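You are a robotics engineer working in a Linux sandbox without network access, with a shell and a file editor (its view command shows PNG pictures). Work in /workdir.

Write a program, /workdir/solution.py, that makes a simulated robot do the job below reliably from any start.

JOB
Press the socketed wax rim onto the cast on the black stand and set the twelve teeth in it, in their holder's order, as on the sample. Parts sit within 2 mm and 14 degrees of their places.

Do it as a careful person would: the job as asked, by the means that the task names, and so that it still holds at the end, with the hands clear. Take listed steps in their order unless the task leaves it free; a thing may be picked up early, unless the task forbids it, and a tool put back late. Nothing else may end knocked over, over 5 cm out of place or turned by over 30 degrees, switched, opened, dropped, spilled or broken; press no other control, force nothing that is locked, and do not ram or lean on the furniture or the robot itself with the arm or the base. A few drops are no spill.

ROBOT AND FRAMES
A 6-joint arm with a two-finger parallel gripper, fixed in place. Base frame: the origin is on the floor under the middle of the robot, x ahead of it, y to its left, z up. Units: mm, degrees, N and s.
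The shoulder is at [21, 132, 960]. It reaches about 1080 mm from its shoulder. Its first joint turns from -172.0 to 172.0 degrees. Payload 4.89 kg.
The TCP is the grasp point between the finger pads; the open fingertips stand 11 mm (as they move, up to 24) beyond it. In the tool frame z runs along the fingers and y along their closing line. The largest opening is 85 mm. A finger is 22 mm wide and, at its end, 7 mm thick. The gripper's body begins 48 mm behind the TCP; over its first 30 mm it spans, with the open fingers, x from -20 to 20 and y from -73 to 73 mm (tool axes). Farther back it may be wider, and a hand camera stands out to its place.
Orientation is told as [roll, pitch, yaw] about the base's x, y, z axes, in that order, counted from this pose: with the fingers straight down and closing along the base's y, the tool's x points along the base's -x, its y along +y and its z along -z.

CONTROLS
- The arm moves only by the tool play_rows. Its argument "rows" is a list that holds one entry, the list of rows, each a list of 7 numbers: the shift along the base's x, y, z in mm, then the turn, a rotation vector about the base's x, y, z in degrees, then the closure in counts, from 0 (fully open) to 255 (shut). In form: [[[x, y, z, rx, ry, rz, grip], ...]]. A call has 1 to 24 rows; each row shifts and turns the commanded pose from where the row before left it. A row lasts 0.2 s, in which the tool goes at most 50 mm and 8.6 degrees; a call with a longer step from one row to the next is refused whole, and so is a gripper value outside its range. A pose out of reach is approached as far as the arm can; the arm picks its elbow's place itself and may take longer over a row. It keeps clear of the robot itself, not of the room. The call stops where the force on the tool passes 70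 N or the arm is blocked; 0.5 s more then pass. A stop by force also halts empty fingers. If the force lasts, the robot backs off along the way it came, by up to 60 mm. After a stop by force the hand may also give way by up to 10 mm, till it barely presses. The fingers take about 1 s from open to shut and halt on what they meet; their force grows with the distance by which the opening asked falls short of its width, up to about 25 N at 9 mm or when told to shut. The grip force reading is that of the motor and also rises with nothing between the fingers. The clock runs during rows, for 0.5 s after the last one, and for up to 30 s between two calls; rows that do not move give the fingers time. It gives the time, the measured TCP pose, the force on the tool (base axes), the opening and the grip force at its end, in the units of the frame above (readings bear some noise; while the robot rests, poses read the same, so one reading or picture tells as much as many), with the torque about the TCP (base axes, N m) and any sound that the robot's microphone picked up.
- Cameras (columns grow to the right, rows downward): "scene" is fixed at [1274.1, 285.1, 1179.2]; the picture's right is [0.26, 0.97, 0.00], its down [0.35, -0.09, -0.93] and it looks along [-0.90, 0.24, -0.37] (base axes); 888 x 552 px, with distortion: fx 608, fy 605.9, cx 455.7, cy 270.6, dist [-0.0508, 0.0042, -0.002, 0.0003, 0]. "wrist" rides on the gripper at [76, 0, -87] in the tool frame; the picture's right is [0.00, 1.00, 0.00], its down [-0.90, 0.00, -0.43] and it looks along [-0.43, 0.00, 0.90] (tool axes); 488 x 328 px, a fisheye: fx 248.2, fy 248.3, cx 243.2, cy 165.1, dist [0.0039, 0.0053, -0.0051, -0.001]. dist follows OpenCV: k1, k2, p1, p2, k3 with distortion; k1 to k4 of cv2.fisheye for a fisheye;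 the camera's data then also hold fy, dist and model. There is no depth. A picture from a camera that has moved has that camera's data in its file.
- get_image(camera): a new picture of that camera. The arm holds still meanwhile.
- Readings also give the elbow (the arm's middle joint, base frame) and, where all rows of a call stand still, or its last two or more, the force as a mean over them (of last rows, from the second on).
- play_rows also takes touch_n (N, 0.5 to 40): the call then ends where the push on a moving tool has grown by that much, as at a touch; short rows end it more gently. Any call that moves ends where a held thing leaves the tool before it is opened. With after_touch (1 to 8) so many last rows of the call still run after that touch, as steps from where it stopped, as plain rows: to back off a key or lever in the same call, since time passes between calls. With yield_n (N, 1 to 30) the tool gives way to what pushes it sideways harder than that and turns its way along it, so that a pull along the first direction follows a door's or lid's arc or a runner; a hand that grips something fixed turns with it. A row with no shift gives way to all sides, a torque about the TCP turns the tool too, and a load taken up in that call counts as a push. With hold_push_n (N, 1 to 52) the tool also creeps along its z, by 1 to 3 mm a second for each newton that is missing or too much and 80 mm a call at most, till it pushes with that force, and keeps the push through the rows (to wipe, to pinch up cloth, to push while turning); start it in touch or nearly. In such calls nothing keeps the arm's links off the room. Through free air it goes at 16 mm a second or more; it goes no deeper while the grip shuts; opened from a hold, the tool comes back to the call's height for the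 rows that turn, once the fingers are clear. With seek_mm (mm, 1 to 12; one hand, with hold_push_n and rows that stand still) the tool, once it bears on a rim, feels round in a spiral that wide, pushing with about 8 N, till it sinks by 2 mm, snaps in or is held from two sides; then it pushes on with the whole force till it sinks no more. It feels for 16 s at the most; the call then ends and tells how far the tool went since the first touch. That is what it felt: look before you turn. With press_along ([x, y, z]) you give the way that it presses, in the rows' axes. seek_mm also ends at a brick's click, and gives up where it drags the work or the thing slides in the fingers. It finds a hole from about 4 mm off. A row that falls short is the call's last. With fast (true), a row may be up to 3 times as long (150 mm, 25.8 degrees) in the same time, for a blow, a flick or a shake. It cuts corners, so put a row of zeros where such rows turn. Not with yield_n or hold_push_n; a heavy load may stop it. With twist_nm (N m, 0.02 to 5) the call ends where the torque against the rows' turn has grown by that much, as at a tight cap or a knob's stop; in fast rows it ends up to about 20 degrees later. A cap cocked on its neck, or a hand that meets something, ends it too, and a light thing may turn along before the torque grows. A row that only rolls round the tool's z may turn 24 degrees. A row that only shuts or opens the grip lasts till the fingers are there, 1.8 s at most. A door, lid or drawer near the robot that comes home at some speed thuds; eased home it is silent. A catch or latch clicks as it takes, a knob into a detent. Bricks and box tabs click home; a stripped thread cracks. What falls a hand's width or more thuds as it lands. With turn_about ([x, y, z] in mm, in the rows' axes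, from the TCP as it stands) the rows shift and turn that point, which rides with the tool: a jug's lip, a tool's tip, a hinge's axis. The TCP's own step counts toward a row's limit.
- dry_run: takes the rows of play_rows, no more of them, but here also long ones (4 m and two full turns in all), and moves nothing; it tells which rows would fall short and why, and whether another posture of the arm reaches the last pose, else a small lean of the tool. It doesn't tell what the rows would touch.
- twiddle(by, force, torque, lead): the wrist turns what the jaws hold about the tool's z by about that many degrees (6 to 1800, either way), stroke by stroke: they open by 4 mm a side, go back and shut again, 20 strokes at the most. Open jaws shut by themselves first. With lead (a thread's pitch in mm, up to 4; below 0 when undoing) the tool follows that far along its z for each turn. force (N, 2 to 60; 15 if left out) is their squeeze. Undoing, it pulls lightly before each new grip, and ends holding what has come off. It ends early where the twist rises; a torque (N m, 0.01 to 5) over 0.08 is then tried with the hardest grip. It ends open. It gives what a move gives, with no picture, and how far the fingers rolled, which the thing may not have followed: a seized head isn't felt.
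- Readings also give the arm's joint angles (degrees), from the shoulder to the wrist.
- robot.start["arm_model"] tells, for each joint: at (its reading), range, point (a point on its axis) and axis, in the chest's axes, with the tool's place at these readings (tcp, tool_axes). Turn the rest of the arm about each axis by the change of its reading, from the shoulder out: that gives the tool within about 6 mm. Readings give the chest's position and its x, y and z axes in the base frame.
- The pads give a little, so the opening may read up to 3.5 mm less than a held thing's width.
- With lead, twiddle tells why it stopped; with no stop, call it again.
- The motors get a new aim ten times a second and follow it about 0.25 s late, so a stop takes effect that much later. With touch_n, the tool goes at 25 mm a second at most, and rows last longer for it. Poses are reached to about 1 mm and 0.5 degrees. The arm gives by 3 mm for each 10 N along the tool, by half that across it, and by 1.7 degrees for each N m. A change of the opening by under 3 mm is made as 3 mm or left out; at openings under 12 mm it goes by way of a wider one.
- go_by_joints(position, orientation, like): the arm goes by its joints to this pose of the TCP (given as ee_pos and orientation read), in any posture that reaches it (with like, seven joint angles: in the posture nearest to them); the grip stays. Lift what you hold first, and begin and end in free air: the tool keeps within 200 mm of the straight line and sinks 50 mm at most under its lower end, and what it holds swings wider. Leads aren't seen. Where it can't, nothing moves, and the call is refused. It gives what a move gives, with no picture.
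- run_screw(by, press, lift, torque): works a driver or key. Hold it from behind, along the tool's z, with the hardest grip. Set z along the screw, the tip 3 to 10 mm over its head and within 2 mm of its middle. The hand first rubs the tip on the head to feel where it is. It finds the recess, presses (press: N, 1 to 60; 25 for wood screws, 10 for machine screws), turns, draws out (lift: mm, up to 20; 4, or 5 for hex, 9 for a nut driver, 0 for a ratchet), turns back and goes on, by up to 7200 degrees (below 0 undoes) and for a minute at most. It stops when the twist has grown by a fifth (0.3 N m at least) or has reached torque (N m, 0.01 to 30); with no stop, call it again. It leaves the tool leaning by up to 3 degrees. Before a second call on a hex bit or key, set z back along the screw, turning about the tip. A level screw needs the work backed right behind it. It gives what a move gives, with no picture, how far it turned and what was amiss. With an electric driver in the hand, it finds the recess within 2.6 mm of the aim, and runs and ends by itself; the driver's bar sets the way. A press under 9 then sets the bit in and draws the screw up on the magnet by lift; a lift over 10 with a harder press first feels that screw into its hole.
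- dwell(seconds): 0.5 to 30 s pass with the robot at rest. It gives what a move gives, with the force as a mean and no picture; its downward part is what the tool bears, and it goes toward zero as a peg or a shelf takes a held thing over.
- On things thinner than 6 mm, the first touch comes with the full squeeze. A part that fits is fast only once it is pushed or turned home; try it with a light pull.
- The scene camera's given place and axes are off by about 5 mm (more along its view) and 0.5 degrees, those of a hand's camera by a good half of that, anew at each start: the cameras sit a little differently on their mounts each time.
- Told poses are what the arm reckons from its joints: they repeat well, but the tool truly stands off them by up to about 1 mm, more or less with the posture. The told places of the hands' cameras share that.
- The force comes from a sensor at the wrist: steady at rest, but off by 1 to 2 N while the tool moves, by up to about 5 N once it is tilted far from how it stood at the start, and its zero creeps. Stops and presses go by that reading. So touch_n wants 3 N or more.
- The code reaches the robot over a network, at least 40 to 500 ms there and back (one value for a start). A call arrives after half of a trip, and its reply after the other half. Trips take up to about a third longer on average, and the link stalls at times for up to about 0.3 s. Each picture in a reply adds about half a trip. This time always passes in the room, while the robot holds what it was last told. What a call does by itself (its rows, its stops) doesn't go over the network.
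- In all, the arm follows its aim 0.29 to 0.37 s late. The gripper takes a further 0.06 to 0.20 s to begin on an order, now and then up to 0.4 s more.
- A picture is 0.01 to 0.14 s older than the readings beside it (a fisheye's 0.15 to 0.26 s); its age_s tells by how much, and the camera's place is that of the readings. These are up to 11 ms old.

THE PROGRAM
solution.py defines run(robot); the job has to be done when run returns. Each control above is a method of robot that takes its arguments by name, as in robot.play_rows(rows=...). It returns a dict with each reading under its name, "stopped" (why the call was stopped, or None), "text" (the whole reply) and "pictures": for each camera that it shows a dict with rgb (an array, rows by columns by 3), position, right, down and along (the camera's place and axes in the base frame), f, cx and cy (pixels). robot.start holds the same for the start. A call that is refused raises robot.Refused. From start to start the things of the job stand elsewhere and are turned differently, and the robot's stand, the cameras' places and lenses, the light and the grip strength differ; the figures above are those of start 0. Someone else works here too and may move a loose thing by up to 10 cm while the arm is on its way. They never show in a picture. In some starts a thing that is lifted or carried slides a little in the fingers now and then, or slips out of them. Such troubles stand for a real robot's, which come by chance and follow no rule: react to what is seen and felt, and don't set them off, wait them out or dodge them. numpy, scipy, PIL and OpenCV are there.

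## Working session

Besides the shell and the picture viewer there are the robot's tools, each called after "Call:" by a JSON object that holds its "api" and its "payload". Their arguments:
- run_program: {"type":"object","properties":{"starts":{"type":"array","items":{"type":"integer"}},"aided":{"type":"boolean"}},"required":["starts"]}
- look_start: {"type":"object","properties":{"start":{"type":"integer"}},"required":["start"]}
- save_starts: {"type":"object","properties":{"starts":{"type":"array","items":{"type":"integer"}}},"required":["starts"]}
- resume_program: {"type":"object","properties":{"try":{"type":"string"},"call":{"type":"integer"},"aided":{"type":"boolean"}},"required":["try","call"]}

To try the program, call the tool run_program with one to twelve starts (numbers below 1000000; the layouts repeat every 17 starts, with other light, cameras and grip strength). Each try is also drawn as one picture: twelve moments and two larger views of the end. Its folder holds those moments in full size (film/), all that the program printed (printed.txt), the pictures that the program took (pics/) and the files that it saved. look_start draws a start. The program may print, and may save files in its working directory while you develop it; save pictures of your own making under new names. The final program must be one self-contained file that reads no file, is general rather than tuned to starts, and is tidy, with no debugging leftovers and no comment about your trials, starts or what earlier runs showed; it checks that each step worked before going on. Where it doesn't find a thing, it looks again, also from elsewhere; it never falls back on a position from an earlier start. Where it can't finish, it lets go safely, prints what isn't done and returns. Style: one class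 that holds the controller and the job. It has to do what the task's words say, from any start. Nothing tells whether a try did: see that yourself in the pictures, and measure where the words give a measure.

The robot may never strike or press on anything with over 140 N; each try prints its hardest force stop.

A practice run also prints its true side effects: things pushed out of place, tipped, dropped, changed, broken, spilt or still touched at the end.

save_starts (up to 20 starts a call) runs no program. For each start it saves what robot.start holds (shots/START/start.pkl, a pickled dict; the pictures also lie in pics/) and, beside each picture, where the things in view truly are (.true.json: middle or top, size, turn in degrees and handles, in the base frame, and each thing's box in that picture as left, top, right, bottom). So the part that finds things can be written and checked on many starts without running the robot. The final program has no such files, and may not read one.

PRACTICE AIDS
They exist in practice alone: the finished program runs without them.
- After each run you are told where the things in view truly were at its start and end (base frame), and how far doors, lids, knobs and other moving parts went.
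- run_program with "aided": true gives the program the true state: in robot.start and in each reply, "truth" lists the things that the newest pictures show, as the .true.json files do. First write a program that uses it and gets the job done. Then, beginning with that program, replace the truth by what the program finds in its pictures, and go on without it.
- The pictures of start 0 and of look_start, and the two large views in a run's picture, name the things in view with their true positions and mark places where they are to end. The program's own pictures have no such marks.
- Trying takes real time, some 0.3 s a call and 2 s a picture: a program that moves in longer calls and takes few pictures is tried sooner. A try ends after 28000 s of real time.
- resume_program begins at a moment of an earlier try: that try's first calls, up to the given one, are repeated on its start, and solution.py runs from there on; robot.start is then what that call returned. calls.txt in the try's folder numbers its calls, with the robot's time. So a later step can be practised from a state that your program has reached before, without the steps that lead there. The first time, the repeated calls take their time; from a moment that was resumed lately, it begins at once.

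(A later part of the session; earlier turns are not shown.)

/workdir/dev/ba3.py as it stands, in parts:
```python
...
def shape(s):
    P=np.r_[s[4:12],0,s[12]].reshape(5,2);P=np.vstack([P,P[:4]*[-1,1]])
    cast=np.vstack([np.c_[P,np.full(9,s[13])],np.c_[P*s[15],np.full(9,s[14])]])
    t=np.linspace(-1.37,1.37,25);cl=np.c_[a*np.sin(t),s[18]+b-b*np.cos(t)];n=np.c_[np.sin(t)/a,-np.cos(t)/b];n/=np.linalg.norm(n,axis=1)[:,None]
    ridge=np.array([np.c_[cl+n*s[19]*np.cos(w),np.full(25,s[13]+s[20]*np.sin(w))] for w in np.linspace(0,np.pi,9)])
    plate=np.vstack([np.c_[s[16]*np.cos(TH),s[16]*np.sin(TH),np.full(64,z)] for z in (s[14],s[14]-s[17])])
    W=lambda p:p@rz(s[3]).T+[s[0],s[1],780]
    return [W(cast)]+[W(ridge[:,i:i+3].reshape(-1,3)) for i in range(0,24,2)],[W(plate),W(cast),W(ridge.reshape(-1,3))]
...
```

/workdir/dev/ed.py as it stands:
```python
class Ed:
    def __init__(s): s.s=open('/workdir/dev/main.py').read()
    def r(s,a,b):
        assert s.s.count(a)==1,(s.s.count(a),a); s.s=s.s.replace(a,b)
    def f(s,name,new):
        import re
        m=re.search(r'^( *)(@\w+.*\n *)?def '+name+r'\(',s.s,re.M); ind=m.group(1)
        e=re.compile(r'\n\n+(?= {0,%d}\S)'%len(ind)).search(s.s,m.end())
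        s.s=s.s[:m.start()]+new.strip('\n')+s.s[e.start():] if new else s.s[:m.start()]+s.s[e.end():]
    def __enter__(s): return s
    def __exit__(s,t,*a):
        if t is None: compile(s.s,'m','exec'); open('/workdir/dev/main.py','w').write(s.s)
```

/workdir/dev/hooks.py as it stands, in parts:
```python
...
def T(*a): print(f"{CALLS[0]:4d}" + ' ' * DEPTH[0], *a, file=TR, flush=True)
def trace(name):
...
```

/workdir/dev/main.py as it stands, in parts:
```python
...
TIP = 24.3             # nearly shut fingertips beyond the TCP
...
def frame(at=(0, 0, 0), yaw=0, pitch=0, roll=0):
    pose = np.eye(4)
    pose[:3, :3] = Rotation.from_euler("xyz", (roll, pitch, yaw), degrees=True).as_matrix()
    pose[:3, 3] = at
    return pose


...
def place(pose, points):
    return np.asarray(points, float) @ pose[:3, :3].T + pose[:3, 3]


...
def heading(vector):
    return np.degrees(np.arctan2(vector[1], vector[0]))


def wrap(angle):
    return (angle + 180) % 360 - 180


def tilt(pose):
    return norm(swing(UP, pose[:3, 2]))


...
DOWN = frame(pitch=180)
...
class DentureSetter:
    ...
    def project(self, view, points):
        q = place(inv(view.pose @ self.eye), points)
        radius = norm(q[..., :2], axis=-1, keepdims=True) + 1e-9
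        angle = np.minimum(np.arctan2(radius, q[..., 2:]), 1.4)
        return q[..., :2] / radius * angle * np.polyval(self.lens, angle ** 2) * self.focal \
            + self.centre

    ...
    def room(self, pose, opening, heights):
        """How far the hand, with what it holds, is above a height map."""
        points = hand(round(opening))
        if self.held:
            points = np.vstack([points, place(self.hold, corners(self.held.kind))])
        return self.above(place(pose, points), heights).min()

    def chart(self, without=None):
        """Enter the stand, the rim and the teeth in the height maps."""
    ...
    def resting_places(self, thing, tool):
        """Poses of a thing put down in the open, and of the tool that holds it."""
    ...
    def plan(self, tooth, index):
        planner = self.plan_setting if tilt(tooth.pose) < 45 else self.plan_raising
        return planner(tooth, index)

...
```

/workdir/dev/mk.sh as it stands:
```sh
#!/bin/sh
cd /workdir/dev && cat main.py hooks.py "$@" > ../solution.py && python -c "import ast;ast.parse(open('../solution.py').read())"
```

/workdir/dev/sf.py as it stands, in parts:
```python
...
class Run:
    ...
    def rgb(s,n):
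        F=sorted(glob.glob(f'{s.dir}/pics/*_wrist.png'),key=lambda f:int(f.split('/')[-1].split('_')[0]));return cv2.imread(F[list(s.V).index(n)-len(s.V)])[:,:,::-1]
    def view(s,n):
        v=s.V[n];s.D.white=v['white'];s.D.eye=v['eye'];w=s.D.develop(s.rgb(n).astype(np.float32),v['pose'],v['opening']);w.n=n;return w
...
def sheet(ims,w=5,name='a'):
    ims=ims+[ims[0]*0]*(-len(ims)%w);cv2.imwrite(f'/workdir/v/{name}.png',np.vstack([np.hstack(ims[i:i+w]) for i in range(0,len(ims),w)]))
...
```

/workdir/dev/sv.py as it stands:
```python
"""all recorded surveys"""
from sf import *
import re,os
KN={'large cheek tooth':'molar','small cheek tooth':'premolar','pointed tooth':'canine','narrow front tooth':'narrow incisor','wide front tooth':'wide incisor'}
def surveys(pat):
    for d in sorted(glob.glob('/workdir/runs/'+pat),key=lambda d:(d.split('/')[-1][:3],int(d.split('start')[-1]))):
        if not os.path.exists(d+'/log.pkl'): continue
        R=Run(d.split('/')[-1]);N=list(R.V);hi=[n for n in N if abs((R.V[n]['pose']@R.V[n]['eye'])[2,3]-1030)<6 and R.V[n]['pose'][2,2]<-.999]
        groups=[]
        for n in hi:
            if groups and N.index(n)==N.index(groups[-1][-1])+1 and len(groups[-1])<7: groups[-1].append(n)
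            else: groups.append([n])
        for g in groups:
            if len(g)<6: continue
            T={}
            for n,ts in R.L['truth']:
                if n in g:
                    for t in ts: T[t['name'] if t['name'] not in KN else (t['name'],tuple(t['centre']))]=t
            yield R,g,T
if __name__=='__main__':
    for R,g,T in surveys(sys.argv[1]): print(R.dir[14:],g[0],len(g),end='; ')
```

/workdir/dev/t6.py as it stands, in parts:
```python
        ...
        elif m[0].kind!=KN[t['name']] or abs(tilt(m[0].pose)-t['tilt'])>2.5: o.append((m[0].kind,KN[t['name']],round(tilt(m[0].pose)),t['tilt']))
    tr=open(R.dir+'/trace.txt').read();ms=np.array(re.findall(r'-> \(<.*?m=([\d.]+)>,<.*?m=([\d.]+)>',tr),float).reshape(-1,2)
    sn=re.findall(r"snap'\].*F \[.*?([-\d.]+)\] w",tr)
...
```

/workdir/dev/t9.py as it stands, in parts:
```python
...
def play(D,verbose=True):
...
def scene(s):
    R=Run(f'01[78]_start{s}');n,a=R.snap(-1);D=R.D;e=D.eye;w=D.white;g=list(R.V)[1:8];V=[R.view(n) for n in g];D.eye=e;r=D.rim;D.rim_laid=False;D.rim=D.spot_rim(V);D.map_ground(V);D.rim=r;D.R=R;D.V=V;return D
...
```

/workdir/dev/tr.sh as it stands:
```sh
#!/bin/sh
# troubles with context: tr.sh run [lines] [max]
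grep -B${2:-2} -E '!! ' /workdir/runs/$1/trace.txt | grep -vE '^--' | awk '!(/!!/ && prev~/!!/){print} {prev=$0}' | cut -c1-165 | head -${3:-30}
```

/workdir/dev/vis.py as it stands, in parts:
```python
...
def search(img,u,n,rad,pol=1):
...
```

View /workdir/v/a.png

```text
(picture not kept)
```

```bash
cd /workdir/dev; python - <<'EOF'
from ed import Ed
with Ed() as e:
    e.r("(-29, 17)","(-27, 19)")
    e.r("frame((x, -21, 8), yaw)","frame((x, -20, 8), yaw)")
EOF
python t9.py | sed 's/ [0-9]*:set2\.[0-9]//g'
```

```text
0 5:move2.2(sl0/0 at[-123 -115] room0.0 2s) 5:raise5.5(sl50/45 at[-130  -21] room1.8 0s) 6:move5.1(sl0/0 at[-122 -114] room0.2 1s) 6:raise5.2(sl56/40 at[-130  -21] room4.6 0s) 11:move3.7(sl5/5 at[-110 -160] room4.2 0s)
1 4:set1.0 6:move4.4(sl0/0 at[-103 -116] room0.4 1s) 6:raise3.5(sl62/33 at[-128  -19] room7.0 0s) 7:move3.5(sl0/0 at[-104 -127] room0.2 1s) 7:raise5.6(sl56/45 at[-128  -19] room3.9 0s)
2 7:move5.4(sl0/0 at[-233 -153] room0.2 1s) 7:raise4.2(sl62/32 at[  1 -21] room4.1 0s) 8:move1.8(sl20/20 at[-230 -160] room5.4 0s)
3 6:set1.0 7:move3.2(sl0/0 at[-173 -166] room0.3 1s) 7:raise5.3(sl62/39 at[-126  -25] room4.8 0s) 10:set1.0
4 7:move3.8(sl0/0 at[-196  -65] room0.4 1s) 7:raise6.6(sl56/44 at[-121  -16] room4.0 0s) 10:!!there is no room to grip the premolar [(array([-86., -29.]), 80)]
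7 6:raise4.3(sl62/33 at[-124  -20] room5.5 0s) 7:move3.7(sl0/0 at[-83 -96] room0.6 1s) 7:raise4.6(sl62/34 at[-124  -20] room5.3 0s)
8 7:raise4.2(sl62/34 at[-123  -10] room5.4 0s) 11:!!no loose molar was found []
9 7:move5.2(sl0/0 at[-133 -153] room0.3 1s) 7:raise3.0(sl62/27 at[-124  -24] room6.2 0s)
11 6:set3.0 7:move3.6(sl0/0 at[-162 -150] room0.5 1s) 7:raise4.4(sl62/33 at[-122  -18] room5.5 0s) 8:move0.2(sl0/0 at[-170 -150] room5.3 1s) 9:move0.2(sl0/0 at[-170 -150] room5.3 1s) 10:move1.6(sl0/0 at[-170 -150] room5.3 1s) 11:set3.1
12 7:move3.0(sl0/0 at[-132 -108] room0.2 1s) 7:raise5.2(sl62/38 at[-126  -21] room4.8 0s)
13 6:set1.0 7:move3.7(sl0/0 at[-169 -138] room0.4 1s) 7:raise4.5(sl62/34 at[-127  -22] room5.4 0s)
14 6:move3.2(sl0/0 at[-164  -84] room0.4 1s) 6:raise3.7(sl62/33 at[-125  -17] room5.6 0s) 7:move3.5(sl0/0 at[-176  -95] room0.5 1s) 7:raise6.4(sl56/44 at[-125  -17] room2.1 0s) 8:set1.0
15 6:move1.2(sl0/0 at[-190 -160] room5.3 1s) 7:raise13.0(sl44/52 at[-130  -28] room0.7 0s)
16 7:move3.1(sl0/0 at[-177  -94] room0.3 1s) 7:raise4.7(sl56/40 at[-132  -21] room4.5 0s) 8:move5.6(sl0/0 at[-167  -82] room0.6 1s) 8:raise8.0(sl44/41 at[-132  -21] room1.7 0s)
```

```bash
cd /workdir/dev; python - <<'EOF'
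from ed import Ed
with Ed() as e:
    e.f('plan_moving','''
    def rough_grasps(self, tooth, lean):
        """The best grips that do for carrying a tooth a short way."""
        standing = tilt(tooth.pose) < 45
        along = heading(tooth.pose[:3, 0 if standing else 2])
        styles = [(offset, 0) for offset in (0, 5, -5, 8, -8, 10.5, -10.5)]
        styles += [(-11 * np.sign(slant), slant) for slant in (20, -20, 40, -40)]
        grasps = []
        for turn, (offset, slant) in product(range(0, 360, 10), styles):
            grasp = self.grasp(tooth, along + turn, offset, slant, lean, 8.7)
            if grasp:
                lengthwise = not standing and abs(wrap(2 * turn)) < 90
                grasp.cost += (abs(wrap(4 * turn)) / 30 + 3 * lengthwise + abs(slant) / 20
                               + (offset / 8) ** 2)
                grasp.square = False
                grasps.append(grasp)
        return sorted(grasps, key=lambda grasp: grasp.cost)[:4]

    def plan_moving(self, tooth, index):
        """Carry a tooth that is hard to get at to a place where it is easy."""
        for lean in (0, 5, 12, 22):
            for grasp in self.rough_grasps(tooth, lean):
                options = []
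                for goal, pose in self.resting_places(tooth, grasp.pose):
                    if len(options) < 6 and self.room(pose, grasp.opening, self.maps[-1]) > -2:
                        sequel = self.plan(SimpleNamespace(kind=tooth.kind, pose=goal), index)
                        options += [(sequel.cost, goal)] if sequel else []
                if options:
                    goal = min(options, key=lambda option: option[0])[1]
                    return SimpleNamespace(tooth=tooth, grasp=grasp, goal=goal, inserts=False,
                                           cost=40 + grasp.cost)
        return None
''')
EOF
python - <<'EOF'
from t9 import *
for s in (4,2,0): print(s,*play(scene(s)))
D=scene(4);t=[x for x in D.loose if x.kind=='premolar' and tilt(x.pose)>45][0];D.chart(without=t)
for g in D.rough_grasps(t,0): print(g.cost,g.widths,g.opening,(inv(g.pose)@t.pose@frame((0,0,8.7)))[:3,2:].T.round(2).tolist())
EOF
./mk.sh
```

```text
4 0:set2.5 1:set2.5 7:move4.2(sl0/0 at[-185  -64] room0.4 2s) 7:raise5.3(sl62/38 at[-121  -16] room4.9 0s) 9:set2.8 10:move8.7(sl0/0 at[-133 -102] room0.2 2s) 10:raise1.7(sl56/24 at[-121  -16] room5.7 0s)
2 7:move5.5(sl0/0 at[-235  -84] room0.2 3s) 7:raise4.2(sl62/32 at[  1 -21] room4.1 0s) 8:move2.9(sl20/20 at[-230 -160] room5.4 0s)
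0 5:move2.0(sl0/0 at[-121 -111] room0.0 5s) 5:raise3.7(sl62/33 at[-130  -21] room5.5 0s) 6:move5.2(sl0/0 at[-121 -110] room0.2 3s) 6:raise3.8(sl62/34 at[-130  -21] room5.5 0s) 7:set2.5 8:set2.1 11:move4.9(sl20/20 at[-110 -160] room5.4 0s)
8.741445961004759 (np.float64(13.339625113678153), np.float64(14.48365067278165)) 21.48365067278165 [[-0.17, 0.97, -0.17], [-10.5, 1.77, 20.92]]
9.920091794338127 (np.float64(12.227844106883595), np.float64(14.71029953554568)) 21.71029953554568 [[-0.34, 0.93, -0.17], [-10.5, 1.63, 20.82]]
9.920091794338127 (np.float64(12.227844106883708), np.float64(14.71029953554575)) 21.71029953554575 [[0.34, -0.93, -0.17], [10.5, -1.63, 20.82]]
```

```bash
cd /workdir/dev; ./mk.sh; tail -5 ../solution.py
```

```text
    try: D.run()
    except Exception: traceback.print_exc(); T(traceback.format_exc())
    LOG.update(start={k: v for k, v in robot.start.items()}, bench=D.bench, ground=D.ground.astype(np.uint8))
    pickle.dump(LOG, open('log.pkl', 'wb'))
    print('calls', CALLS[0], 'clock', D.state['clock'], 'cpu', round(time.process_time() - t0))
```

Call:
{"api": "run_program", "payload": {"starts": [0,4,6], "aided": true}}

```text
start 0: the program ran to its end; ended at 2755 s after 1263 calls; force stops 0; side effects: none; picture: runs/019_start0/film.png
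truly, at the start (base frame, mm): cast stand middle [643.0, 477.0, 809.0], turned -180.0 degrees; large cheek tooth middle [670.0, 571.0, 795.0], turned 156.0 degrees; small cheek tooth middle [519.0, 483.0, 787.0], turned -21.0 degrees; small cheek tooth middle [840.0, 414.0, 787.0], turned -148.0 degrees; pointed tooth middle [847.0, 454.0, 788.0], turned -178.0 degrees; narrow front tooth middle [717.0, 536.0, 795.0], turned -163.0 degrees; wide front tooth middle [627.0, 668.0, 783.0], turned 137.0 degrees; wide front tooth middle [593.0, 651.0, 783.0], turned 97.0 degrees; narrow front tooth middle [835.0, 383.0, 787.0], turned 121.0 degrees; pointed tooth middle [506.0, 508.0, 788.0], turned 2.0 degrees; small cheek tooth middle [699.0, 416.0, 787.0], turned 128.0 degrees; small cheek tooth middle [752.0, 491.0, 795.0], turned 172.0 degrees; large cheek tooth middle [844.0, 494.0, 787.0], turned -87.0 degrees; socketed wax rim middle [543.0, 550.0, 788.0], turned -37.0 degrees; sample denture middle [746.0, 364.0, 803.0], turned -49.0 degrees
truly, at the end (base frame, mm): cast stand middle [643.0, 477.0, 809.0], turned -180.0 degrees; large cheek tooth middle [619.0, 465.0, 847.0], turned 80.0 degrees; small cheek tooth middle [664.0, 473.0, 847.0], turned 104.0 degrees; small cheek tooth middle [624.0, 481.0, 847.0], turned -111.0 degrees; pointed tooth middle [658.0, 488.0, 849.0], turned -60.0 degrees; narrow front tooth middle [722.0, 530.0, 791.0], turned -90.0 degrees; wide front tooth middle [648.0, 499.0, 848.0], turned 156.0 degrees; wide front tooth middle [638.0, 499.0, 848.0], turned 24.0 degrees; narrow front tooth middle [834.0, 382.0, 787.0], turned 116.0 degrees; pointed tooth middle [627.0, 488.0, 849.0], turned -119.0 degrees; small cheek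 tooth middle [662.0, 481.0, 847.0], turned -69.0 degrees; small cheek tooth middle [621.0, 473.0, 847.0], turned 75.0 degrees; large cheek tooth middle [666.0, 464.0, 847.0], turned 99.0 degrees; socketed wax rim middle [643.0, 479.0, 838.0], turned 180.0 degrees; tooth holder middle [721.0, 552.0, 786.0], turned -45.0 degrees; sample denture middle [746.0, 364.0, 803.0], turned -49.0 degrees
truly, parts that move: kitchen scale tare button slides from 0 (shut) to 2 (open) mm: -0 at the start, -0 to -0 on the way, -0 at the end
Trouble: the rim slipped out of the fingers.
Trouble: the rim slipped out of the fingers.
Trouble: the narrow incisor slipped out of the fingers.
Trouble: the narrow incisor was not gripped as planned.
Trouble: the narrow incisor was not gripped as planned.
Trouble: the wax rim was not found.
Trouble: the narrow incisor was not gripped as planned.
Trouble: the narrow incisor was not gripped as planned.
Trouble: the wide incisor slipped out of the fingers.
Trouble: the wide incisor slipped out of the fingers.
Trouble: the rim is not where it was.
Trouble: the narrow incisor was not gripped as planned.
Trouble: the narrow incisor was not gripped as planned.
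Trouble: the narrow incisor was not gripped as planned.
Trouble: the wax rim was not found.
Trouble: the narrow incisor was not gripped as planned.
Trouble: the narrow incisor was not gripped as planned.
Not done: tooth 12, tooth 22
calls 1263 clock 2754.6 cpu 89

start 4: the program ran to its end; ended at 6250 s after 3328 calls; force stops 0; side effects: none; picture: runs/019_start4/film.png
truly, at the start (base frame, mm): cast stand middle [599.0, 506.0, 809.0], turned -47.0 degrees; large cheek tooth middle [508.0, 539.0, 787.0], turned 144.0 degrees; small cheek tooth middle [503.0, 643.0, 787.0], turned 40.0 degrees; small cheek tooth middle [540.0, 680.0, 787.0], turned 71.0 degrees; pointed tooth middle [788.0, 456.0, 788.0], turned 69.0 degrees; wide front tooth middle [502.0, 571.0, 788.0], turned -19.0 degrees; wide front tooth middle [543.0, 573.0, 788.0], turned 89.0 degrees; pointed tooth middle [455.0, 603.0, 788.0], turned 145.0 degrees; small cheek tooth middle [792.0, 548.0, 787.0], turned 60.0 degrees; small cheek tooth middle [608.0, 626.0, 783.0], turned 123.0 degrees; large cheek tooth middle [806.0, 436.0, 787.0], turned 66.0 degrees; socketed wax rim middle [408.0, 644.0, 788.0], turned -49.0 degrees
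truly, at the end (base frame, mm): cast stand middle [599.0, 506.0, 809.0], turned -47.0 degrees; large cheek tooth middle [592.0, 532.0, 847.0], turned 53.0 degrees; small cheek tooth middle [616.0, 493.0, 847.0], turned 28.0 degrees; small cheek tooth middle [587.0, 524.0, 847.0], turned -121.0 degrees; pointed tooth middle [601.0, 487.0, 849.0], turned 14.0 degrees; narrow front tooth middle [618.0, 629.0, 791.0], turned 88.0 degrees; wide front tooth middle [579.0, 494.0, 848.0], turned -72.0 degrees; wide front tooth middle [585.0, 487.0, 848.0], turned 156.0 degrees; narrow front tooth middle [579.0, 503.0, 848.0], turned 84.0 degrees; pointed tooth middle [580.0, 510.0, 849.0], turned 71.0 degrees; small cheek tooth middle [609.0, 490.0, 847.0], turned 22.0 degrees; small cheek tooth middle [608.0, 626.0, 783.0], turned 123.0 degrees; large cheek tooth middle [624.0, 498.0, 847.0], turned 33.0 degrees; socketed wax rim middle [597.0, 504.0, 838.0], turned -47.0 degrees; tooth holder middle [693.0, 585.0, 786.0], turned -44.0 degrees; sample denture middle [710.0, 400.0, 803.0], turned -49.0 degrees
truly, parts that move: curing box door turns from 0 (shut) to 115 (open) degrees: 0 at the start, 0 to 0 on the way, 0 at the end; start button slides from 0 (shut) to 3 (open) mm: -0 at the start, -0 to -0 on the way, -0 at the end; top drawer slides from 0 (shut) to 320 (open) mm: 0 at the start, 0 to 0 on the way, 0 at the end; kitchen scale tare button slides from 0 (shut) to 2 (open) mm: -0 at the start, -0 to -0 on the way, -0 at the end; lathe switch turns from 0 (shut) to 44 (open) degrees: -0 at the start, -0 to -0 on the way, -0 at the end; tooth box lid turns from 0 (shut) to 170 (open) degrees: -0 at the start, -0 to -0 on the way, -0 at the end; middle drawer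 slides from 0 (shut) to 320 (open) mm: 0 at the start, 0 to 0 on the way, 0 at the end
Trouble: the narrow incisor did not go into its socket.
Trouble: the narrow incisor did not go into its socket.
Trouble: the narrow incisor slipped out of the fingers.
Trouble: the narrow incisor was not gripped as planned.
Trouble: the narrow incisor did not go into its socket.
Trouble: the narrow incisor slipped out of the fingers.
Trouble: the narrow incisor was not gripped as planned.
Trouble: the narrow incisor slipped out of the fingers.
Trouble: the narrow incisor slipped out of the fingers.
Trouble: the premolar slipped out of the fingers.
Trouble: the premolar was not gripped as planned.
Trouble: the premolar slipped out of the fingers.
Trouble: the premolar slipped out of the fingers.
Trouble: the premolar could not be put down.
Trouble: the premolar was not gripped as planned.
Trouble: the premolar was not gripped as planned.
Not done: tooth 12, tooth 24
calls 3328 clock 6250.3 cpu 171

start 6: the program ran to its end; ended at 1506 s after 749 calls; force stops 0; side effects: none; picture: runs/019_start6/film.png
truly, at the start (base frame, mm): cast stand middle [702.0, 374.0, 809.0], turned -109.0 degrees; small cheek tooth middle [637.0, 494.0, 787.0], turned -131.0 degrees; small cheek tooth middle [681.0, 634.0, 787.0], turned -153.0 degrees; pointed tooth middle [666.0, 605.0, 788.0], turned 84.0 degrees; wide front tooth middle [709.0, 497.0, 788.0], turned 154.0 degrees; wide front tooth middle [600.0, 597.0, 788.0], turned 141.0 degrees; pointed tooth middle [677.0, 484.0, 788.0], turned -13.0 degrees; small cheek tooth middle [644.0, 561.0, 787.0], turned 44.0 degrees; small cheek tooth middle [653.0, 464.0, 787.0], turned -56.0 degrees; socketed wax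 rim middle [512.0, 521.0, 788.0], turned 137.0 degrees
truly, at the end (base frame, mm): cast stand middle [702.0, 374.0, 809.0], turned -109.0 degrees; large cheek tooth middle [706.0, 347.0, 847.0], turned 150.0 degrees; small cheek tooth middle [692.0, 357.0, 847.0], turned -40.0 degrees; small cheek tooth middle [705.0, 393.0, 847.0], turned 2.0 degrees; pointed tooth middle [697.0, 392.0, 849.0], turned 8.0 degrees; narrow front tooth middle [689.0, 390.0, 848.0], turned 21.0 degrees; wide front tooth middle [679.0, 377.0, 848.0], turned 94.0 degrees; wide front tooth middle [682.0, 386.0, 848.0], turned 46.0 degrees; narrow front tooth middle [682.0, 369.0, 848.0], turned 119.0 degrees; pointed tooth middle [687.0, 362.0, 849.0], turned 132.0 degrees; small cheek tooth middle [698.0, 352.0, 847.0], turned 145.0 degrees; small cheek tooth middle [713.0, 393.0, 847.0], turned 175.0 degrees; large cheek tooth middle [722.0, 392.0, 847.0], turned 169.0 degrees; socketed wax rim middle [700.0, 374.0, 838.0], turned -109.0 degrees; tooth holder middle [792.0, 481.0, 786.0], turned -45.0 degrees; sample denture middle [817.0, 293.0, 803.0], turned -49.0 degrees
truly, parts that move: curing box door turns from 0 (shut) to 115 (open) degrees: 0 at the start, 0 to 0 on the way, 0 at the end; start button slides from 0 (shut) to 3 (open) mm: -0 at the start, -0 to -0 on the way, -0 at the end; top drawer slides from 0 (shut) to 320 (open) mm: 0 at the start, 0 to 0 on the way, 0 at the end; tooth box lid turns from 0 (shut) to 170 (open) degrees: -0 at the start, -0 to -0 on the way, -0 at the end; kitchen scale tare button slides from 0 (shut) to 2 (open) mm: -0 at the start, -0 to -0 on the way, -0 at the end; lathe switch turns from 0 (shut) to 44 (open) degrees: -0 at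 the start, -0 to -0 on the way, -0 at the end; rag wheel turns from 0 (shut) to 360 (open) degrees: 0 at the start, 0 to 0 on the way, 0 at the end; tooth box lid turns from 0 (shut) to 170 (open) degrees: -0 at the start, -0 to -0 on the way, -0 at the end
Trouble: the molar is not where it was.
Trouble: the rim is not where it was.
The rim and all teeth are set.
calls 749 clock 1505.5 cpu 30
```

```bash
cd /workdir/dev; ./tr.sh 019_start0 7 64 | cut -c1-200
```

```text
  36    confirm <rim [545.14 551.83 795.97] yaw -36.9 tilt 0.1> (3,3,0.02,0.05,0.05,4)
  37     fit#2 <rim [544.69 551.65 795.97] yaw -36.8 tilt 0.1> (v37) misfit 0.14 d [-0.46 -0.17 -0.  ] [-0.  -0.   0.1] 
  39    feel_down 2.27
  40     -> False
  41      ~   [531.9, 572.5, 815.6] F [0.2, -0.5, 0.5] w 12.0 9.6
  43    fit#3 <rim [543.37 550.94 815.62] yaw -38.4 tilt 0.1> (v43) misfit 0.15 d [-1.47 -0.54 -0.04] [-0.1  0.  -1.6] 
  44     ~ stopped in row 5: the held thing left the tool; the commande  [538.7, 564.4, 905.6] F [-0.4, -0.1, -0.4] w 7.9 0.0
  44   !! the rim slipped out of the fingers
  78    confirm <rim [543.61 550.32 795.84] yaw -37.4 tilt 0.1> (3,3,0.02,0.05,0.05,4)
  79     fit#6 <rim [543.26 550.24 795.84] yaw -37.4 tilt 0.1> (v79) misfit 0.14 d [-0.35 -0.09  0.  ] [-0. -0. -0.] 
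  81    feel_down 2.19
  82     -> False
  83      ~   [530.6, 571.0, 815.1] F [-0.1, -0.3, 0.2] w 12.0 9.8
  85    fit#7 <rim [541.7  549.73 816.23] yaw -38.9 tilt 0.3> (v85) misfit 0.15 d [-1.42 -0.43  0.1 ] [-0.2 -0.1 -1.5] 
  86     ~ stopped in row 5: the held thing left the tool; the commande  [536.0, 564.9, 904.9] F [-0.6, -0.4, 0.0] w 8.4 0.0
  86   !! the rim slipped out of the fingers
 373  take <narrow incisor [717.23 535.57 788.54] yaw 18.2 tilt 0.5> <grasp [725.17 538.13 819.04] yaw 18.2 tilt 0.0 op 12.8 cost 0.0>
 375   confirm <narrow incisor [717.23 535.57 788.54] yaw 18.2 tilt 0.5> (3,3,0.02,0.05,0.05,0.50)
 376    fit#84 <narrow incisor [716.92 535.74 788.54] yaw 18.1 tilt 0.5> (v376) misfit 0.25 d [-0.31  0.17  0.  ] [ 0. -0. -0.] 
 379   feel_down 1.46
 380    -> False
 381     ~   [724.3, 538.8, 819.8] F [-0.6, -1.1, 0.0] w 4.8 21.5
 382     ~ stopped in row 5: the held thing left the tool; the commande  [724.4, 539.0, 839.1] F [-0.6, -1.2, -0.3] w 1.9 0.0
 382   !! the narrow incisor slipped out of the fingers
 413   confirm <narrow incisor [835.69 382.17 780.23] yaw 122.0 tilt 0.2> (3,3,0.02,0.05,0.05,0.50)
 414    fit#86 <narrow incisor [835.9  382.34 780.23] yaw 122.0 tilt 0.2> (v414) misfit 0.14 d [0.21 0.17 0.  ] [ 0. -0.  0.] 
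 416   feel_down 2.00
 417    -> False
 418     ~   [831.3, 389.7, 812.8] F [-0.1, -1.3, 0.1] w 4.0 21.0
 418   let_go
 419      ~   [831.4, 389.7, 812.9] F [-0.1, -1.4, 0.0] w 7.9 0.0
 420   !! the narrow incisor was not gripped as planned
 451   confirm <narrow incisor [835.53 382.43 780.42] yaw 122.3 tilt 0.3> (3,3,0.02,0.05,0.05,0.50)
 452    fit#88 <narrow incisor [836.01 382.01 780.42] yaw 122.3 tilt 0.3> (v452) misfit 0.21 d [ 0.48 -0.42  0.  ] [0. 0. 0.] 
 454   feel_down 2.10
 455    -> False
 456     ~   [831.5, 388.7, 813.0] F [-0.2, -1.0, 0.3] w 4.0 20.9
 456   let_go
 457      ~   [831.8, 388.9, 811.9] F [-0.1, -1.2, 0.3] w 7.9 0.0
 458   !! the narrow incisor was not gripped as planned
 458 take_stock -35
 472  !! the wax rim was not found
 503   confirm <narrow incisor [835.53 382.25 780.42] yaw 121.1 tilt 0.5> (3,3,0.02,0.05,0.05,0.50)
 504    fit#90 <narrow incisor [835.94 382.43 780.42] yaw 121.1 tilt 0.5> (v504) misfit 0.14 d [0.42 0.18 0.  ] [-0.  0. -0.] 
 506   feel_down 1.90
 507    -> False
 508     ~   [831.9, 389.5, 812.8] F [-0.2, -1.0, -0.3] w 4.0 21.3
 508   let_go
 509      ~   [831.9, 389.5, 812.8] F [0.2, -1.2, -0.7] w 7.9 0.1
 510   !! the narrow incisor was not gripped as planned
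 541   confirm <narrow incisor [835.45 382.3  780.52] yaw 121.4 tilt 0.0> (3,3,0.02,0.05,0.05,0.50)
 542    fit#92 <narrow incisor [835.88 382.39 780.52] yaw 121.4 tilt 0.0> (v542) misfit 0.16 d [0.43 0.08 0.  ] [ 0.  0. -0.] 
 544   feel_down 2.50
 545    -> False
 546     ~   [831.6, 389.5, 812.8] F [-0.5, -1.3, 0.3] w 4.3 21.1
 546   let_go
 547      ~   [831.6, 389.5, 812.8] F [-0.2, -1.5, 0.3] w 7.9 0.0
 548   !! the narrow incisor was not gripped as planned
 605      ~ stopped in row 6: the force on the tool changed by as much a  [504.3, 547.6, 801.2] F [-0.5, -2.1, 1.3] w 16.1 0.2
 605    -> True
 606     ~   [504.3, 547.6, 801.2] F [-0.4, -2.1, 0.9] w 8.4 18.1
 608   fit#96 <wide incisor [500.94 575.17 804.15] yaw 2.2 tilt 101.0> (v608) misfit 0.28 d [-0.26 -0.24  0.28] [ 6.2 -0.5 -2.2] 
 608   fit#97 <wide incisor [500.81 575.35 803.84] yaw 4.3 tilt 94.9> (v608) misfit 0.35 d [-0.39 -0.06 -0.03] [ 0.1 -0.4 -0.9] 
 608  set_down [621.26 628.19 788.1 ] yaw 75.0 tilt 0.0
```

```bash
cd /workdir/dev; cat > gr.py <<'EOF'
"""grips: kind, geometry, reading, outcome"""
from sv import *
for d in sorted(glob.glob('/workdir/runs/'+sys.argv[1])):
    L=open(d+'/trace.txt').read().splitlines();S={s[0]:s for s in pickle.load(open(d+'/log.pkl','rb'))['snaps'] if s[1][0]=='take'}
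    for i,l in enumerate(L):
        if not re.match(r' *\d+ +take <',l): continue
        n=int(l.split()[0]);_,t,g=S[n][1]
        if not re.search(sys.argv[2],t.kind): continue
        j=next((k for k in range(i+1,len(L)) if re.search(r' (take <|take_stock|set_tooth|choose)',L[k])),len(L));B=L[i:j]
        w=[re.search(r'~ +\[(.*?)\] F .* w ([\d.]+) ([\d.]+)',b) for b in B];w=[m for m in w if m and float(m[3])>5]
        err=[b.split('!! ')[1] for b in B if '!!' in b];en=[b.split()[0] for b in B if '!!' in b]
        if len(sys.argv)>3 and not err: continue
        q=inv(t.pose)@g.pose;tip=place(q,(0,0,TIP));off=-(tip@q[:3,0])
        dz=float(w[0][1].split(',')[2])-g.pose[2,3] if w else 0
        print(d[14:].replace('_start','/'),n,t.kind[:6],f"tilt{tilt(t.pose):.0f} cl{abs(q[:3,1]).round(1)} sl{tilt(g.pose@DOWN):.0f}",f"tip{tip[2]+dz:.1f} off{off:.0f}" if tilt(t.pose)<45 else f"dz{dz:.1f}",'w',w and w[0][2],w and w[0][3],'tries',sum('line_up' in b for b in B),(err[0].split(t.kind)[-1][:24],en[0]) if err else '')
EOF
python gr.py '019*' incisor; python gr.py '016*' narrow;  python gr.py '019*' molar 1
```

```text
019/0 373 narrow tilt0 cl[0. 1. 0.] sl0 tip7.0 off8 w 4.8 21.5 tries 0 (' slipped out of the fing', '382')
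019/0 411 narrow tilt0 cl[0. 1. 0.] sl0 tip8.3 off8 w 4.0 21.0 tries 0 (' was not gripped as plan', '420')
019/0 449 narrow tilt0 cl[0. 1. 0.] sl0 tip8.3 off8 w 4.0 20.9 tries 0 (' was not gripped as plan', '458')
019/0 501 narrow tilt0 cl[0. 1. 0.] sl0 tip8.1 off8 w 4.0 21.3 tries 0 (' was not gripped as plan', '510')
019/0 539 narrow tilt0 cl[0. 1. 0.] sl0 tip8.0 off8 w 4.3 21.1 tries 0 (' was not gripped as plan', '548')
019/0 577 wide i tilt95 cl[1.  0.1 0. ] sl0 dz-0.3 w 8.4 17.8 tries 0 
019/0 597 wide i tilt95 cl[1.  0.1 0. ] sl62 dz-0.3 w 8.4 18.1 tries 0 (' slipped out of the fing', '609')
019/0 639 wide i tilt96 cl[1.  0.1 0. ] sl0 dz-0.3 w 8.4 20.8 tries 0 
019/0 662 wide i tilt95 cl[1.  0.1 0. ] sl62 dz0.1 w 8.4 18.6 tries 0 
019/0 684 wide i tilt0 cl[0. 1. 0.] sl0 tip6.8 off8 w 5.5 23.0 tries 1 
019/0 706 wide i tilt96 cl[0.  0.1 1. ] sl0 dz0.2 w 16.1 16.7 tries 0 
019/0 726 wide i tilt96 cl[1.  0.1 0. ] sl62 dz-0.1 w 8.4 19.6 tries 0 
019/0 748 wide i tilt0 cl[0. 1. 0.] sl0 tip6.5 off8 w 5.5 22.7 tries 0 (' slipped out of the fing', '757')
019/0 786 wide i tilt0 cl[0. 1. 0.] sl0 tip5.1 off-8 w 6.0 23.7 tries 1 ('the rim is not where it ', '801')
019/0 902 wide i tilt0 cl[0. 1. 0.] sl0 tip6.3 off8 w 5.5 23.0 tries 1 
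019/0 925 narrow tilt0 cl[0. 1. 0.] sl0 tip8.6 off8 w 4.0 21.0 tries 0 (' was not gripped as plan', '934')
019/0 963 narrow tilt0 cl[0. 1. 0.] sl0 tip8.0 off8 w 4.0 21.4 tries 0 (' was not gripped as plan', '972')
019/0 1001 narrow tilt0 cl[0. 1. 0.] sl0 tip8.3 off8 w 4.0 21.5 tries 0 (' was not gripped as plan', '1010')
019/0 1053 narrow tilt0 cl[0. 1. 0.] sl0 tip8.4 off8 w 4.0 21.4 tries 0 (' was not gripped as plan', '1063')
019/0 1092 narrow tilt0 cl[0. 1. 0.] sl0 tip8.0 off8 w 4.0 21.5 tries 0 (' was not gripped as plan', '1104')
019/4 332 narrow tilt0 cl[0. 1. 0.] sl0 tip6.9 off8 w 4.5 32.9 tries 8 (' did not go into its soc', '426')
019/4 526 narrow tilt83 cl[0. 1. 0.] sl56 dz-0.4 w 5.1 34.3 tries 0 
019/4 548 narrow tilt0 cl[0. 1. 0.] sl0 tip6.9 off8 w 4.5 33.3 tries 8 (' did not go into its soc', '628')
019/4 718 narrow tilt84 cl[0.1 1.  0. ] sl0 dz-0.5 w 5.6 34.7 tries 0 
019/4 740 narrow tilt83 cl[0.1 1.  0. ] sl62 dz-0.3 w 4.8 34.2 tries 0 (' slipped out of the fing', '749')
019/4 779 narrow tilt84 cl[0.1 1.  0. ] sl56 dz-0.2 w 1.6 29.9 tries 0 (' was not gripped as plan', '789')
019/4 819 narrow tilt83 cl[0.1 1.  0. ] sl56 dz-0.4 w 4.8 33.9 tries 0 
019/4 842 narrow tilt0 cl[0. 1. 0.] sl0 tip6.1 off8 w 5.1 34.2 tries 8 (' did not go into its soc', '929')
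019/4 1031 narrow tilt100 cl[1.  0.3 0. ] sl0 dz-0.5 w 6.4 36.3 tries 0 
019/4 1051 narrow tilt101 cl[1.  0.2 0. ] sl62 dz0.0 w 6.1 35.5 tries 0 (' slipped out of the fing', '1063')
019/4 1092 wide i tilt1 cl[0. 1. 0.] sl0 tip5.9 off8 w 5.6 34.8 tries 1 
019/4 1113 wide i tilt0 cl[0. 1. 0.] sl0 tip6.4 off8 w 5.6 34.7 tries 1 
019/4 1140 narrow tilt104 cl[1.  0.1 0. ] sl0 dz-0.4 w 6.4 35.4 tries 0 
019/4 1163 narrow tilt104 cl[1.  0.1 0. ] sl62 dz0.0 w [] [] tries 0 (' was not gripped as plan', '1174')
019/4 1202 narrow tilt103 cl[1.  0.2 0. ] sl62 dz-0.4 w 6.4 36.2 tries 0 (' slipped out of the fing', '1214')
019/4 1241 narrow tilt101 cl[1.  0.1 0. ] sl0 dz-0.3 w 6.4 19.3 tries 0 
019/4 1264 narrow tilt100 cl[1.  0.3 0. ] sl62 dz-0.1 w 6.1 35.6 tries 0 (' slipped out of the fing', '1278')
019/4 1429 narrow tilt84 cl[0. 0. 1.] sl21 dz-1.0 w 14.4 36.9 tries 0 
019/4 1534 narrow tilt84 cl[0.1 1.  0. ] sl62 dz-0.1 w 5.1 34.3 tries 0 
019/4 1641 narrow tilt0 cl[0. 1. 0.] sl0 tip5.7 off8 w 5.1 34.2 tries 1 
019/6 353 narrow tilt0 cl[0. 1. 0.] sl0 tip6.4 off-8 w 5.3 22.4 tries 1 ('the rim is not where it ', '365')
019/6 496 narrow tilt0 cl[0. 1. 0.] sl0 tip6.0 off8 w 5.3 21.8 tries 1 
019/6 529 wide i tilt0 cl[0. 1. 0.] sl0 tip5.8 off8 w 5.5 23.3 tries 1 
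019/6 551 wide i tilt0 cl[0. 1. 0.] sl0 tip5.8 off8 w 6.0 22.9 tries 1 
019/6 576 narrow tilt95 cl[1.  0.1 0. ] sl56 dz-0.5 w 6.4 23.7 tries 0 
019/6 597 narrow tilt0 cl[0. 1. 0.] sl0 tip6.1 off8 w 5.3 22.4 tries 1 
019/4 1829 premol tilt81 cl[0.1 1.  0. ] sl56 dz-0.4 w 8.8 26.6 tries 0 (' slipped out of the fing', '1841')
019/4 1992 premol tilt81 cl[0.1 1.  0. ] sl56 dz0.0 w [] [] tries 0 (' was not gripped as plan', '2002')
019/4 2216 premol tilt80 cl[0. 1. 0.] sl56 dz-0.1 w 8.8 26.6 tries 0 (' slipped out of the fing', '2226')
019/4 2355 premol tilt81 cl[0. 1. 0.] sl0 dz-0.4 w 9.1 25.7 tries 0 (' slipped out of the fing', '2365')
019/4 2569 premol tilt80 cl[0. 1. 0.] sl56 dz-0.4 w 8.0 27.5 tries 0 (' could not be put down', '2582')
019/4 2920 premol tilt80 cl[0. 1. 0.] sl56 dz0.0 w [] [] tries 0 (' was not gripped as plan', '2930')
019/4 3036 premol tilt80 cl[0. 1. 0.] sl56 dz0.0 w [] [] tries 0 (' was not gripped as plan', '3047')
019/6 198 molar tilt0 cl[0. 1. 0.] sl0 tip6.2 off8 w [] [] tries 0 (' is not where it was', '201')Traceback (most recent call last):
  File "/workdir/dev/gr.py", line 4, in <module>
    L=open(d+'/trace.txt').read().splitlines();S={s[0]:s for s in pickle.load(open(d+'/log.pkl','rb'))['snaps'] if s[1][0]=='take'}
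                                                                  ~~~~~~~~~~~~~~~~~~~~~~~~~~~~~~~~~~~~^^^^^^^^^
KeyError: 'snaps'
```

```bash
cd /workdir/dev; awk '$1>=842 && $1<=872' ../runs/019_start4/trace.txt | cut -c1-170 | sed 's/narrow incisor/ni/' | head -48
```

```text
 842    recognise (v838,v840,v842) [592.05 661.02 796.16] {}
 842     -> (<ni [592.41 661.17 788.33] yaw 162.8 tilt 0.2 m=0.10>,<narrow incisor [592.34 661.29 788.59] yaw 73.1 tilt 0.7 m=0.57>)
 842  choose 4
 842   -> <plan <ni [592.41 661.17 788.33] yaw 162.8 tilt 0.2> cost 0.0 goal [ 11.22 -17.93  -4.8 ] yaw -131.6 tilt 0.0>
 842  take <ni [592.41 661.17 788.33] yaw 162.8 tilt 0.2> <grasp [584.47 663.6  818.83] yaw 162.8 tilt 0.0 op 12.8 cost 0.0>
 843   confirm <ni [592.41 661.17 788.33] yaw 162.8 tilt 0.2> (3,3,0.02,0.05,0.05,0.50)
 844    fit#293 <ni [592.49 661.21 788.33] yaw 162.8 tilt 0.2> (v844) misfit 0.08 d [0.08 0.05 0.  ] [ 0.  0. -0.] 
 847   feel_down 1.57
 848    -> False
 849     ~   [585.0, 663.7, 818.7] F [0.4, 0.5, 0.4] w 5.1 34.2
 851   fit#294 <ni [592.44 661.09 809.14] yaw 162.8 tilt 3.0> (v851) misfit 0.52 d [-0.31 -0.29  0.01] [ 2.7  1.  -0.1] 
 851   fit#295 <ni [592.61 661.02 809.14] yaw 162.8 tilt 1.1> (v851) misfit 0.51 d [-0.13 -0.37  0.  ] [ 0.9 -0.3  0. ] 
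 851  insert [ 11.22 -17.93  -4.8 ] yaw -131.6 tilt 0.0
 853   line_up [ 11.22 -17.93   2.  ] yaw -131.6 tilt 0.0
 854    fit#296 <ni [596.82 486.48 858.8 ] yaw -178.3 tilt 5.0> (v854) misfit 0.70 d [ 2.91 -0.54 -1.56] [-0.3 -4.7 -0. ] 
 854    fit#297 <ni [593.9  486.86 860.37] yaw -178.3 tilt 0.2> (v854) misfit 0.67 d [-0.01 -0.17  0.  ] [0.8 0.  0. ] 
 854    fit#298 <rim [599.02 506.74 845.41] yaw -47.1 tilt 0.0> (v854) misfit 0.21 d [0.02 0.31 0.  ] [ 0.  0. -0.] 
 856    fit#299 <ni [595.21 485.9  846.45] yaw -178.9 tilt 16.3> (v856) misfit 0.44 d [ 1.5   0.07 -1.01] [-0.7 16.5 -0.5] 
 856    fit#300 <ni [593.72 485.31 847.48] yaw -178.3 tilt 0.3> (v856) misfit 0.58 d [ 0.01 -0.51  0.01] [1.1 0.  0. ] 
 856    fit#301 <rim [598.61 506.39 845.42] yaw -47.2 tilt 0.0> (v856) misfit 0.24 d [-0.41 -0.35  0.01] [ 0.   0.  -0.1] 
 858    fit#302 <ni [593.19 486.73 847.25] yaw -178.4 tilt 1.9> (v858) misfit 0.72 d [ 0.18 -0.29 -0.32] [ 1.8  1.9 -0.1] 
 858    fit#303 <ni [593.02 486.6  847.57] yaw -178.3 tilt 0.2> (v858) misfit 0.58 d [ 0.01 -0.42  0.01] [0.9 0.  0. ] 
 858    fit#304 <rim [598.8  506.47 845.43] yaw -47.1 tilt 0.1> (v858) misfit 0.22 d [0.18 0.08 0.01] [0. 0. 0.] 
 860    fit#305 <ni [594.84 486.72 846.54] yaw -179.3 tilt 15.6> (v860) misfit 0.47 d [ 1.66  0.07 -1.08] [-0.8 15.9 -0.9] 
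 860    fit#306 <ni [593.19 486.28 847.64] yaw -178.3 tilt 1.5> (v860) misfit 0.65 d [ 0.01 -0.37  0.02] [ 0.6 -0.   0. ] 
 860    fit#307 <rim [598.84 506.47 845.43] yaw -47.2 tilt 0.1> (v860) misfit 0.24 d [ 0.04 -0.    0.01] [ 0.  0. -0.] 
 862    fit#308 <ni [590.73 485.92 847.52] yaw -178.9 tilt 5.6> (v862) misfit 0.65 d [-1.71  0.32 -0.07] [0.1 5.6 0.1] 
 862    fit#309 <ni [592.44 485.62 847.59] yaw -179.0 tilt 0.1> (v862) misfit 0.71 d [0.01 0.03 0.  ] [-0.  0. -0.] 
 862    fit#310 <rim [598.73 506.35 845.43] yaw -47.1 tilt 0.1> (v862) misfit 0.29 d [-0.11 -0.11  0.  ] [0.  0.  0.1] 
 864    fit#311 <ni [592.39 485.64 847.56] yaw -178.8 tilt 3.6> (v864) misfit 0.73 d [-1.34  0.34 -0.03] [0.2 3.7 0.2] 
 864    fit#312 <ni [593.74 485.37 847.59] yaw -179.0 tilt 0.1> (v864) misfit 0.62 d [0.01 0.08 0.  ] [-0.  0. -0.] 
 864    fit#313 <rim [599.03 506.22 845.44] yaw -47.1 tilt 0.1> (v864) misfit 0.30 d [ 0.3  -0.13  0.  ] [ 0.   0.  -0.1] 
 866    fit#314 <ni [592.18 486.81 847.47] yaw -178.7 tilt 5.3> (v866) misfit 0.67 d [-1.41  0.32  0.03] [0.1 4.8 0.2] 
 866    fit#315 <ni [593.58 486.63 847.44] yaw -179.0 tilt 0.7> (v866) misfit 0.66 d [-0.01  0.14 -0.  ] [-0.1 -0.  -0. ] 
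 866    fit#316 <rim [598.88 506.31 845.44] yaw -47.1 tilt 0.1> (v866) misfit 0.29 d [-0.15  0.08  0.  ] [-0.  0.  0.] 
 867   feel_down 9.40 0.70
 868      ~ stopped in row 6: the force on the tool changed by as much a  [575.7, 484.6, 873.5] F [-0.4, 0.7, -0.1] w 4.8 34.0
 868    -> True
 869   line_up [ 11.22 -17.93   2.  ] yaw -131.6 tilt 0.0
 870    fit#317 <ni [592.35 485.71 848.36] yaw -178.7 tilt 3.3> (v870) misfit 0.74 d [-0.93  0.12 -0.08] [0.2 2.7 0.3] 
 870    fit#318 <ni [593.29 485.68 848.44] yaw -178.9 tilt 0.9> (v870) misfit 0.68 d [0.   0.09 0.  ] [0. 0. 0.] 
 870    fit#319 <rim [598.71 506.41 845.44] yaw -47.0 tilt 0.1> (v870) misfit 0.28 d [-0.16  0.1  -0.  ] [-0. -0.  0.] 
 872    fit#320 <ni [593.04 485.92 847.55] yaw -178.6 tilt 2.3> (v872) misfit 0.71 d [-0.44  0.23 -0.09] [0.6 1.4 0.3] 
 872    fit#321 <ni [593.49 485.71 847.64] yaw -179.0 tilt 0.8> (v872) misfit 0.66 d [0.01 0.02 0.  ] [-0.  0. -0.] 
 872    fit#322 <rim [598.86 506.52 845.44] yaw -47.0 tilt 0.1> (v872) misfit 0.29 d [0.15 0.11 0.  ] [0. 0. 0.] 
```

```bash
cd /workdir/dev; cat > hv.py <<'EOF'
"""crops round the fingertips: hv.py run n..."""
from sf import *
R=Run(sys.argv[1]);ims=[]
for n in sys.argv[2:]:
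    if 'start' in n: R=Run(n);continue
    n=min(R.V,key=lambda k:abs(k-int(n)));v=R.view(n);c=R.D.project(v,place(v.pose,(8,0,24)));k=3.6
    M=np.array([[k,0,144-k*c[0]],[0,k,144-k*c[1]]]);im=cv2.warpAffine(R.rgb(n)[:,:,::-1].copy(),M,(288,288),flags=cv2.INTER_CUBIC);cv2.putText(im,f'v{n}',(2,12),0,.45,(0,255,255));ims.append(im)
sheet(ims)
EOF
python hv.py 019_start4 851 854 856 860 870 341 344 557 560 1650 1653 019_start6 606 609 505 508
```

```text
(no output)
```

View /workdir/v/a.png

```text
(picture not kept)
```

```bash
cd /workdir/dev; cat > t10.py <<'EOF'
from sv import *
# profile of yellowness along the gap between the fingers, for each hold
rows=[]
for name in ('019_start0','019_start4','019_start6'):
    R=Run(name);D=R.D;S=[s for s in R.L['snaps']];cols=[]
    for s,s2 in zip(S,S[1:]):
        if s[1][0]!='take' or s[1][1].kind=='rim': continue
        N=[n for n,v in R.V.items() if s[0]<n<=s2[0] and v['opening']<s[1][2].widths[1]+2]
        if len(N)<2: continue
        for n in N[:4]:
            v=R.view(n);c=D.project(v,place(v.pose,(8,0,24)));x,y=np.round(c).astype(int)
            a=R.rgb(n)[y-22:y+22,x-5:x+6,::-1];b=cv2.applyColorMap(np.clip(v.yellow[y-22:y+22,x-5:x+6]*700,0,255).astype(np.uint8),cv2.COLORMAP_JET)
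            cols.append(np.vstack([a,b]))
        cols.append(np.full((88,3,3),255,np.uint8))
    im=np.hstack(cols);im=np.pad(im,((0,3),(0,max(0,520-im.shape[1])),(0,0)))[:,:520];rows.append(im)
cv2.imwrite('../v/a.png',cv2.resize(np.vstack(rows),None,fx=3,fy=3,interpolation=cv2.INTER_CUBIC))
EOF
python t10.py
```

```text
(no output)
```

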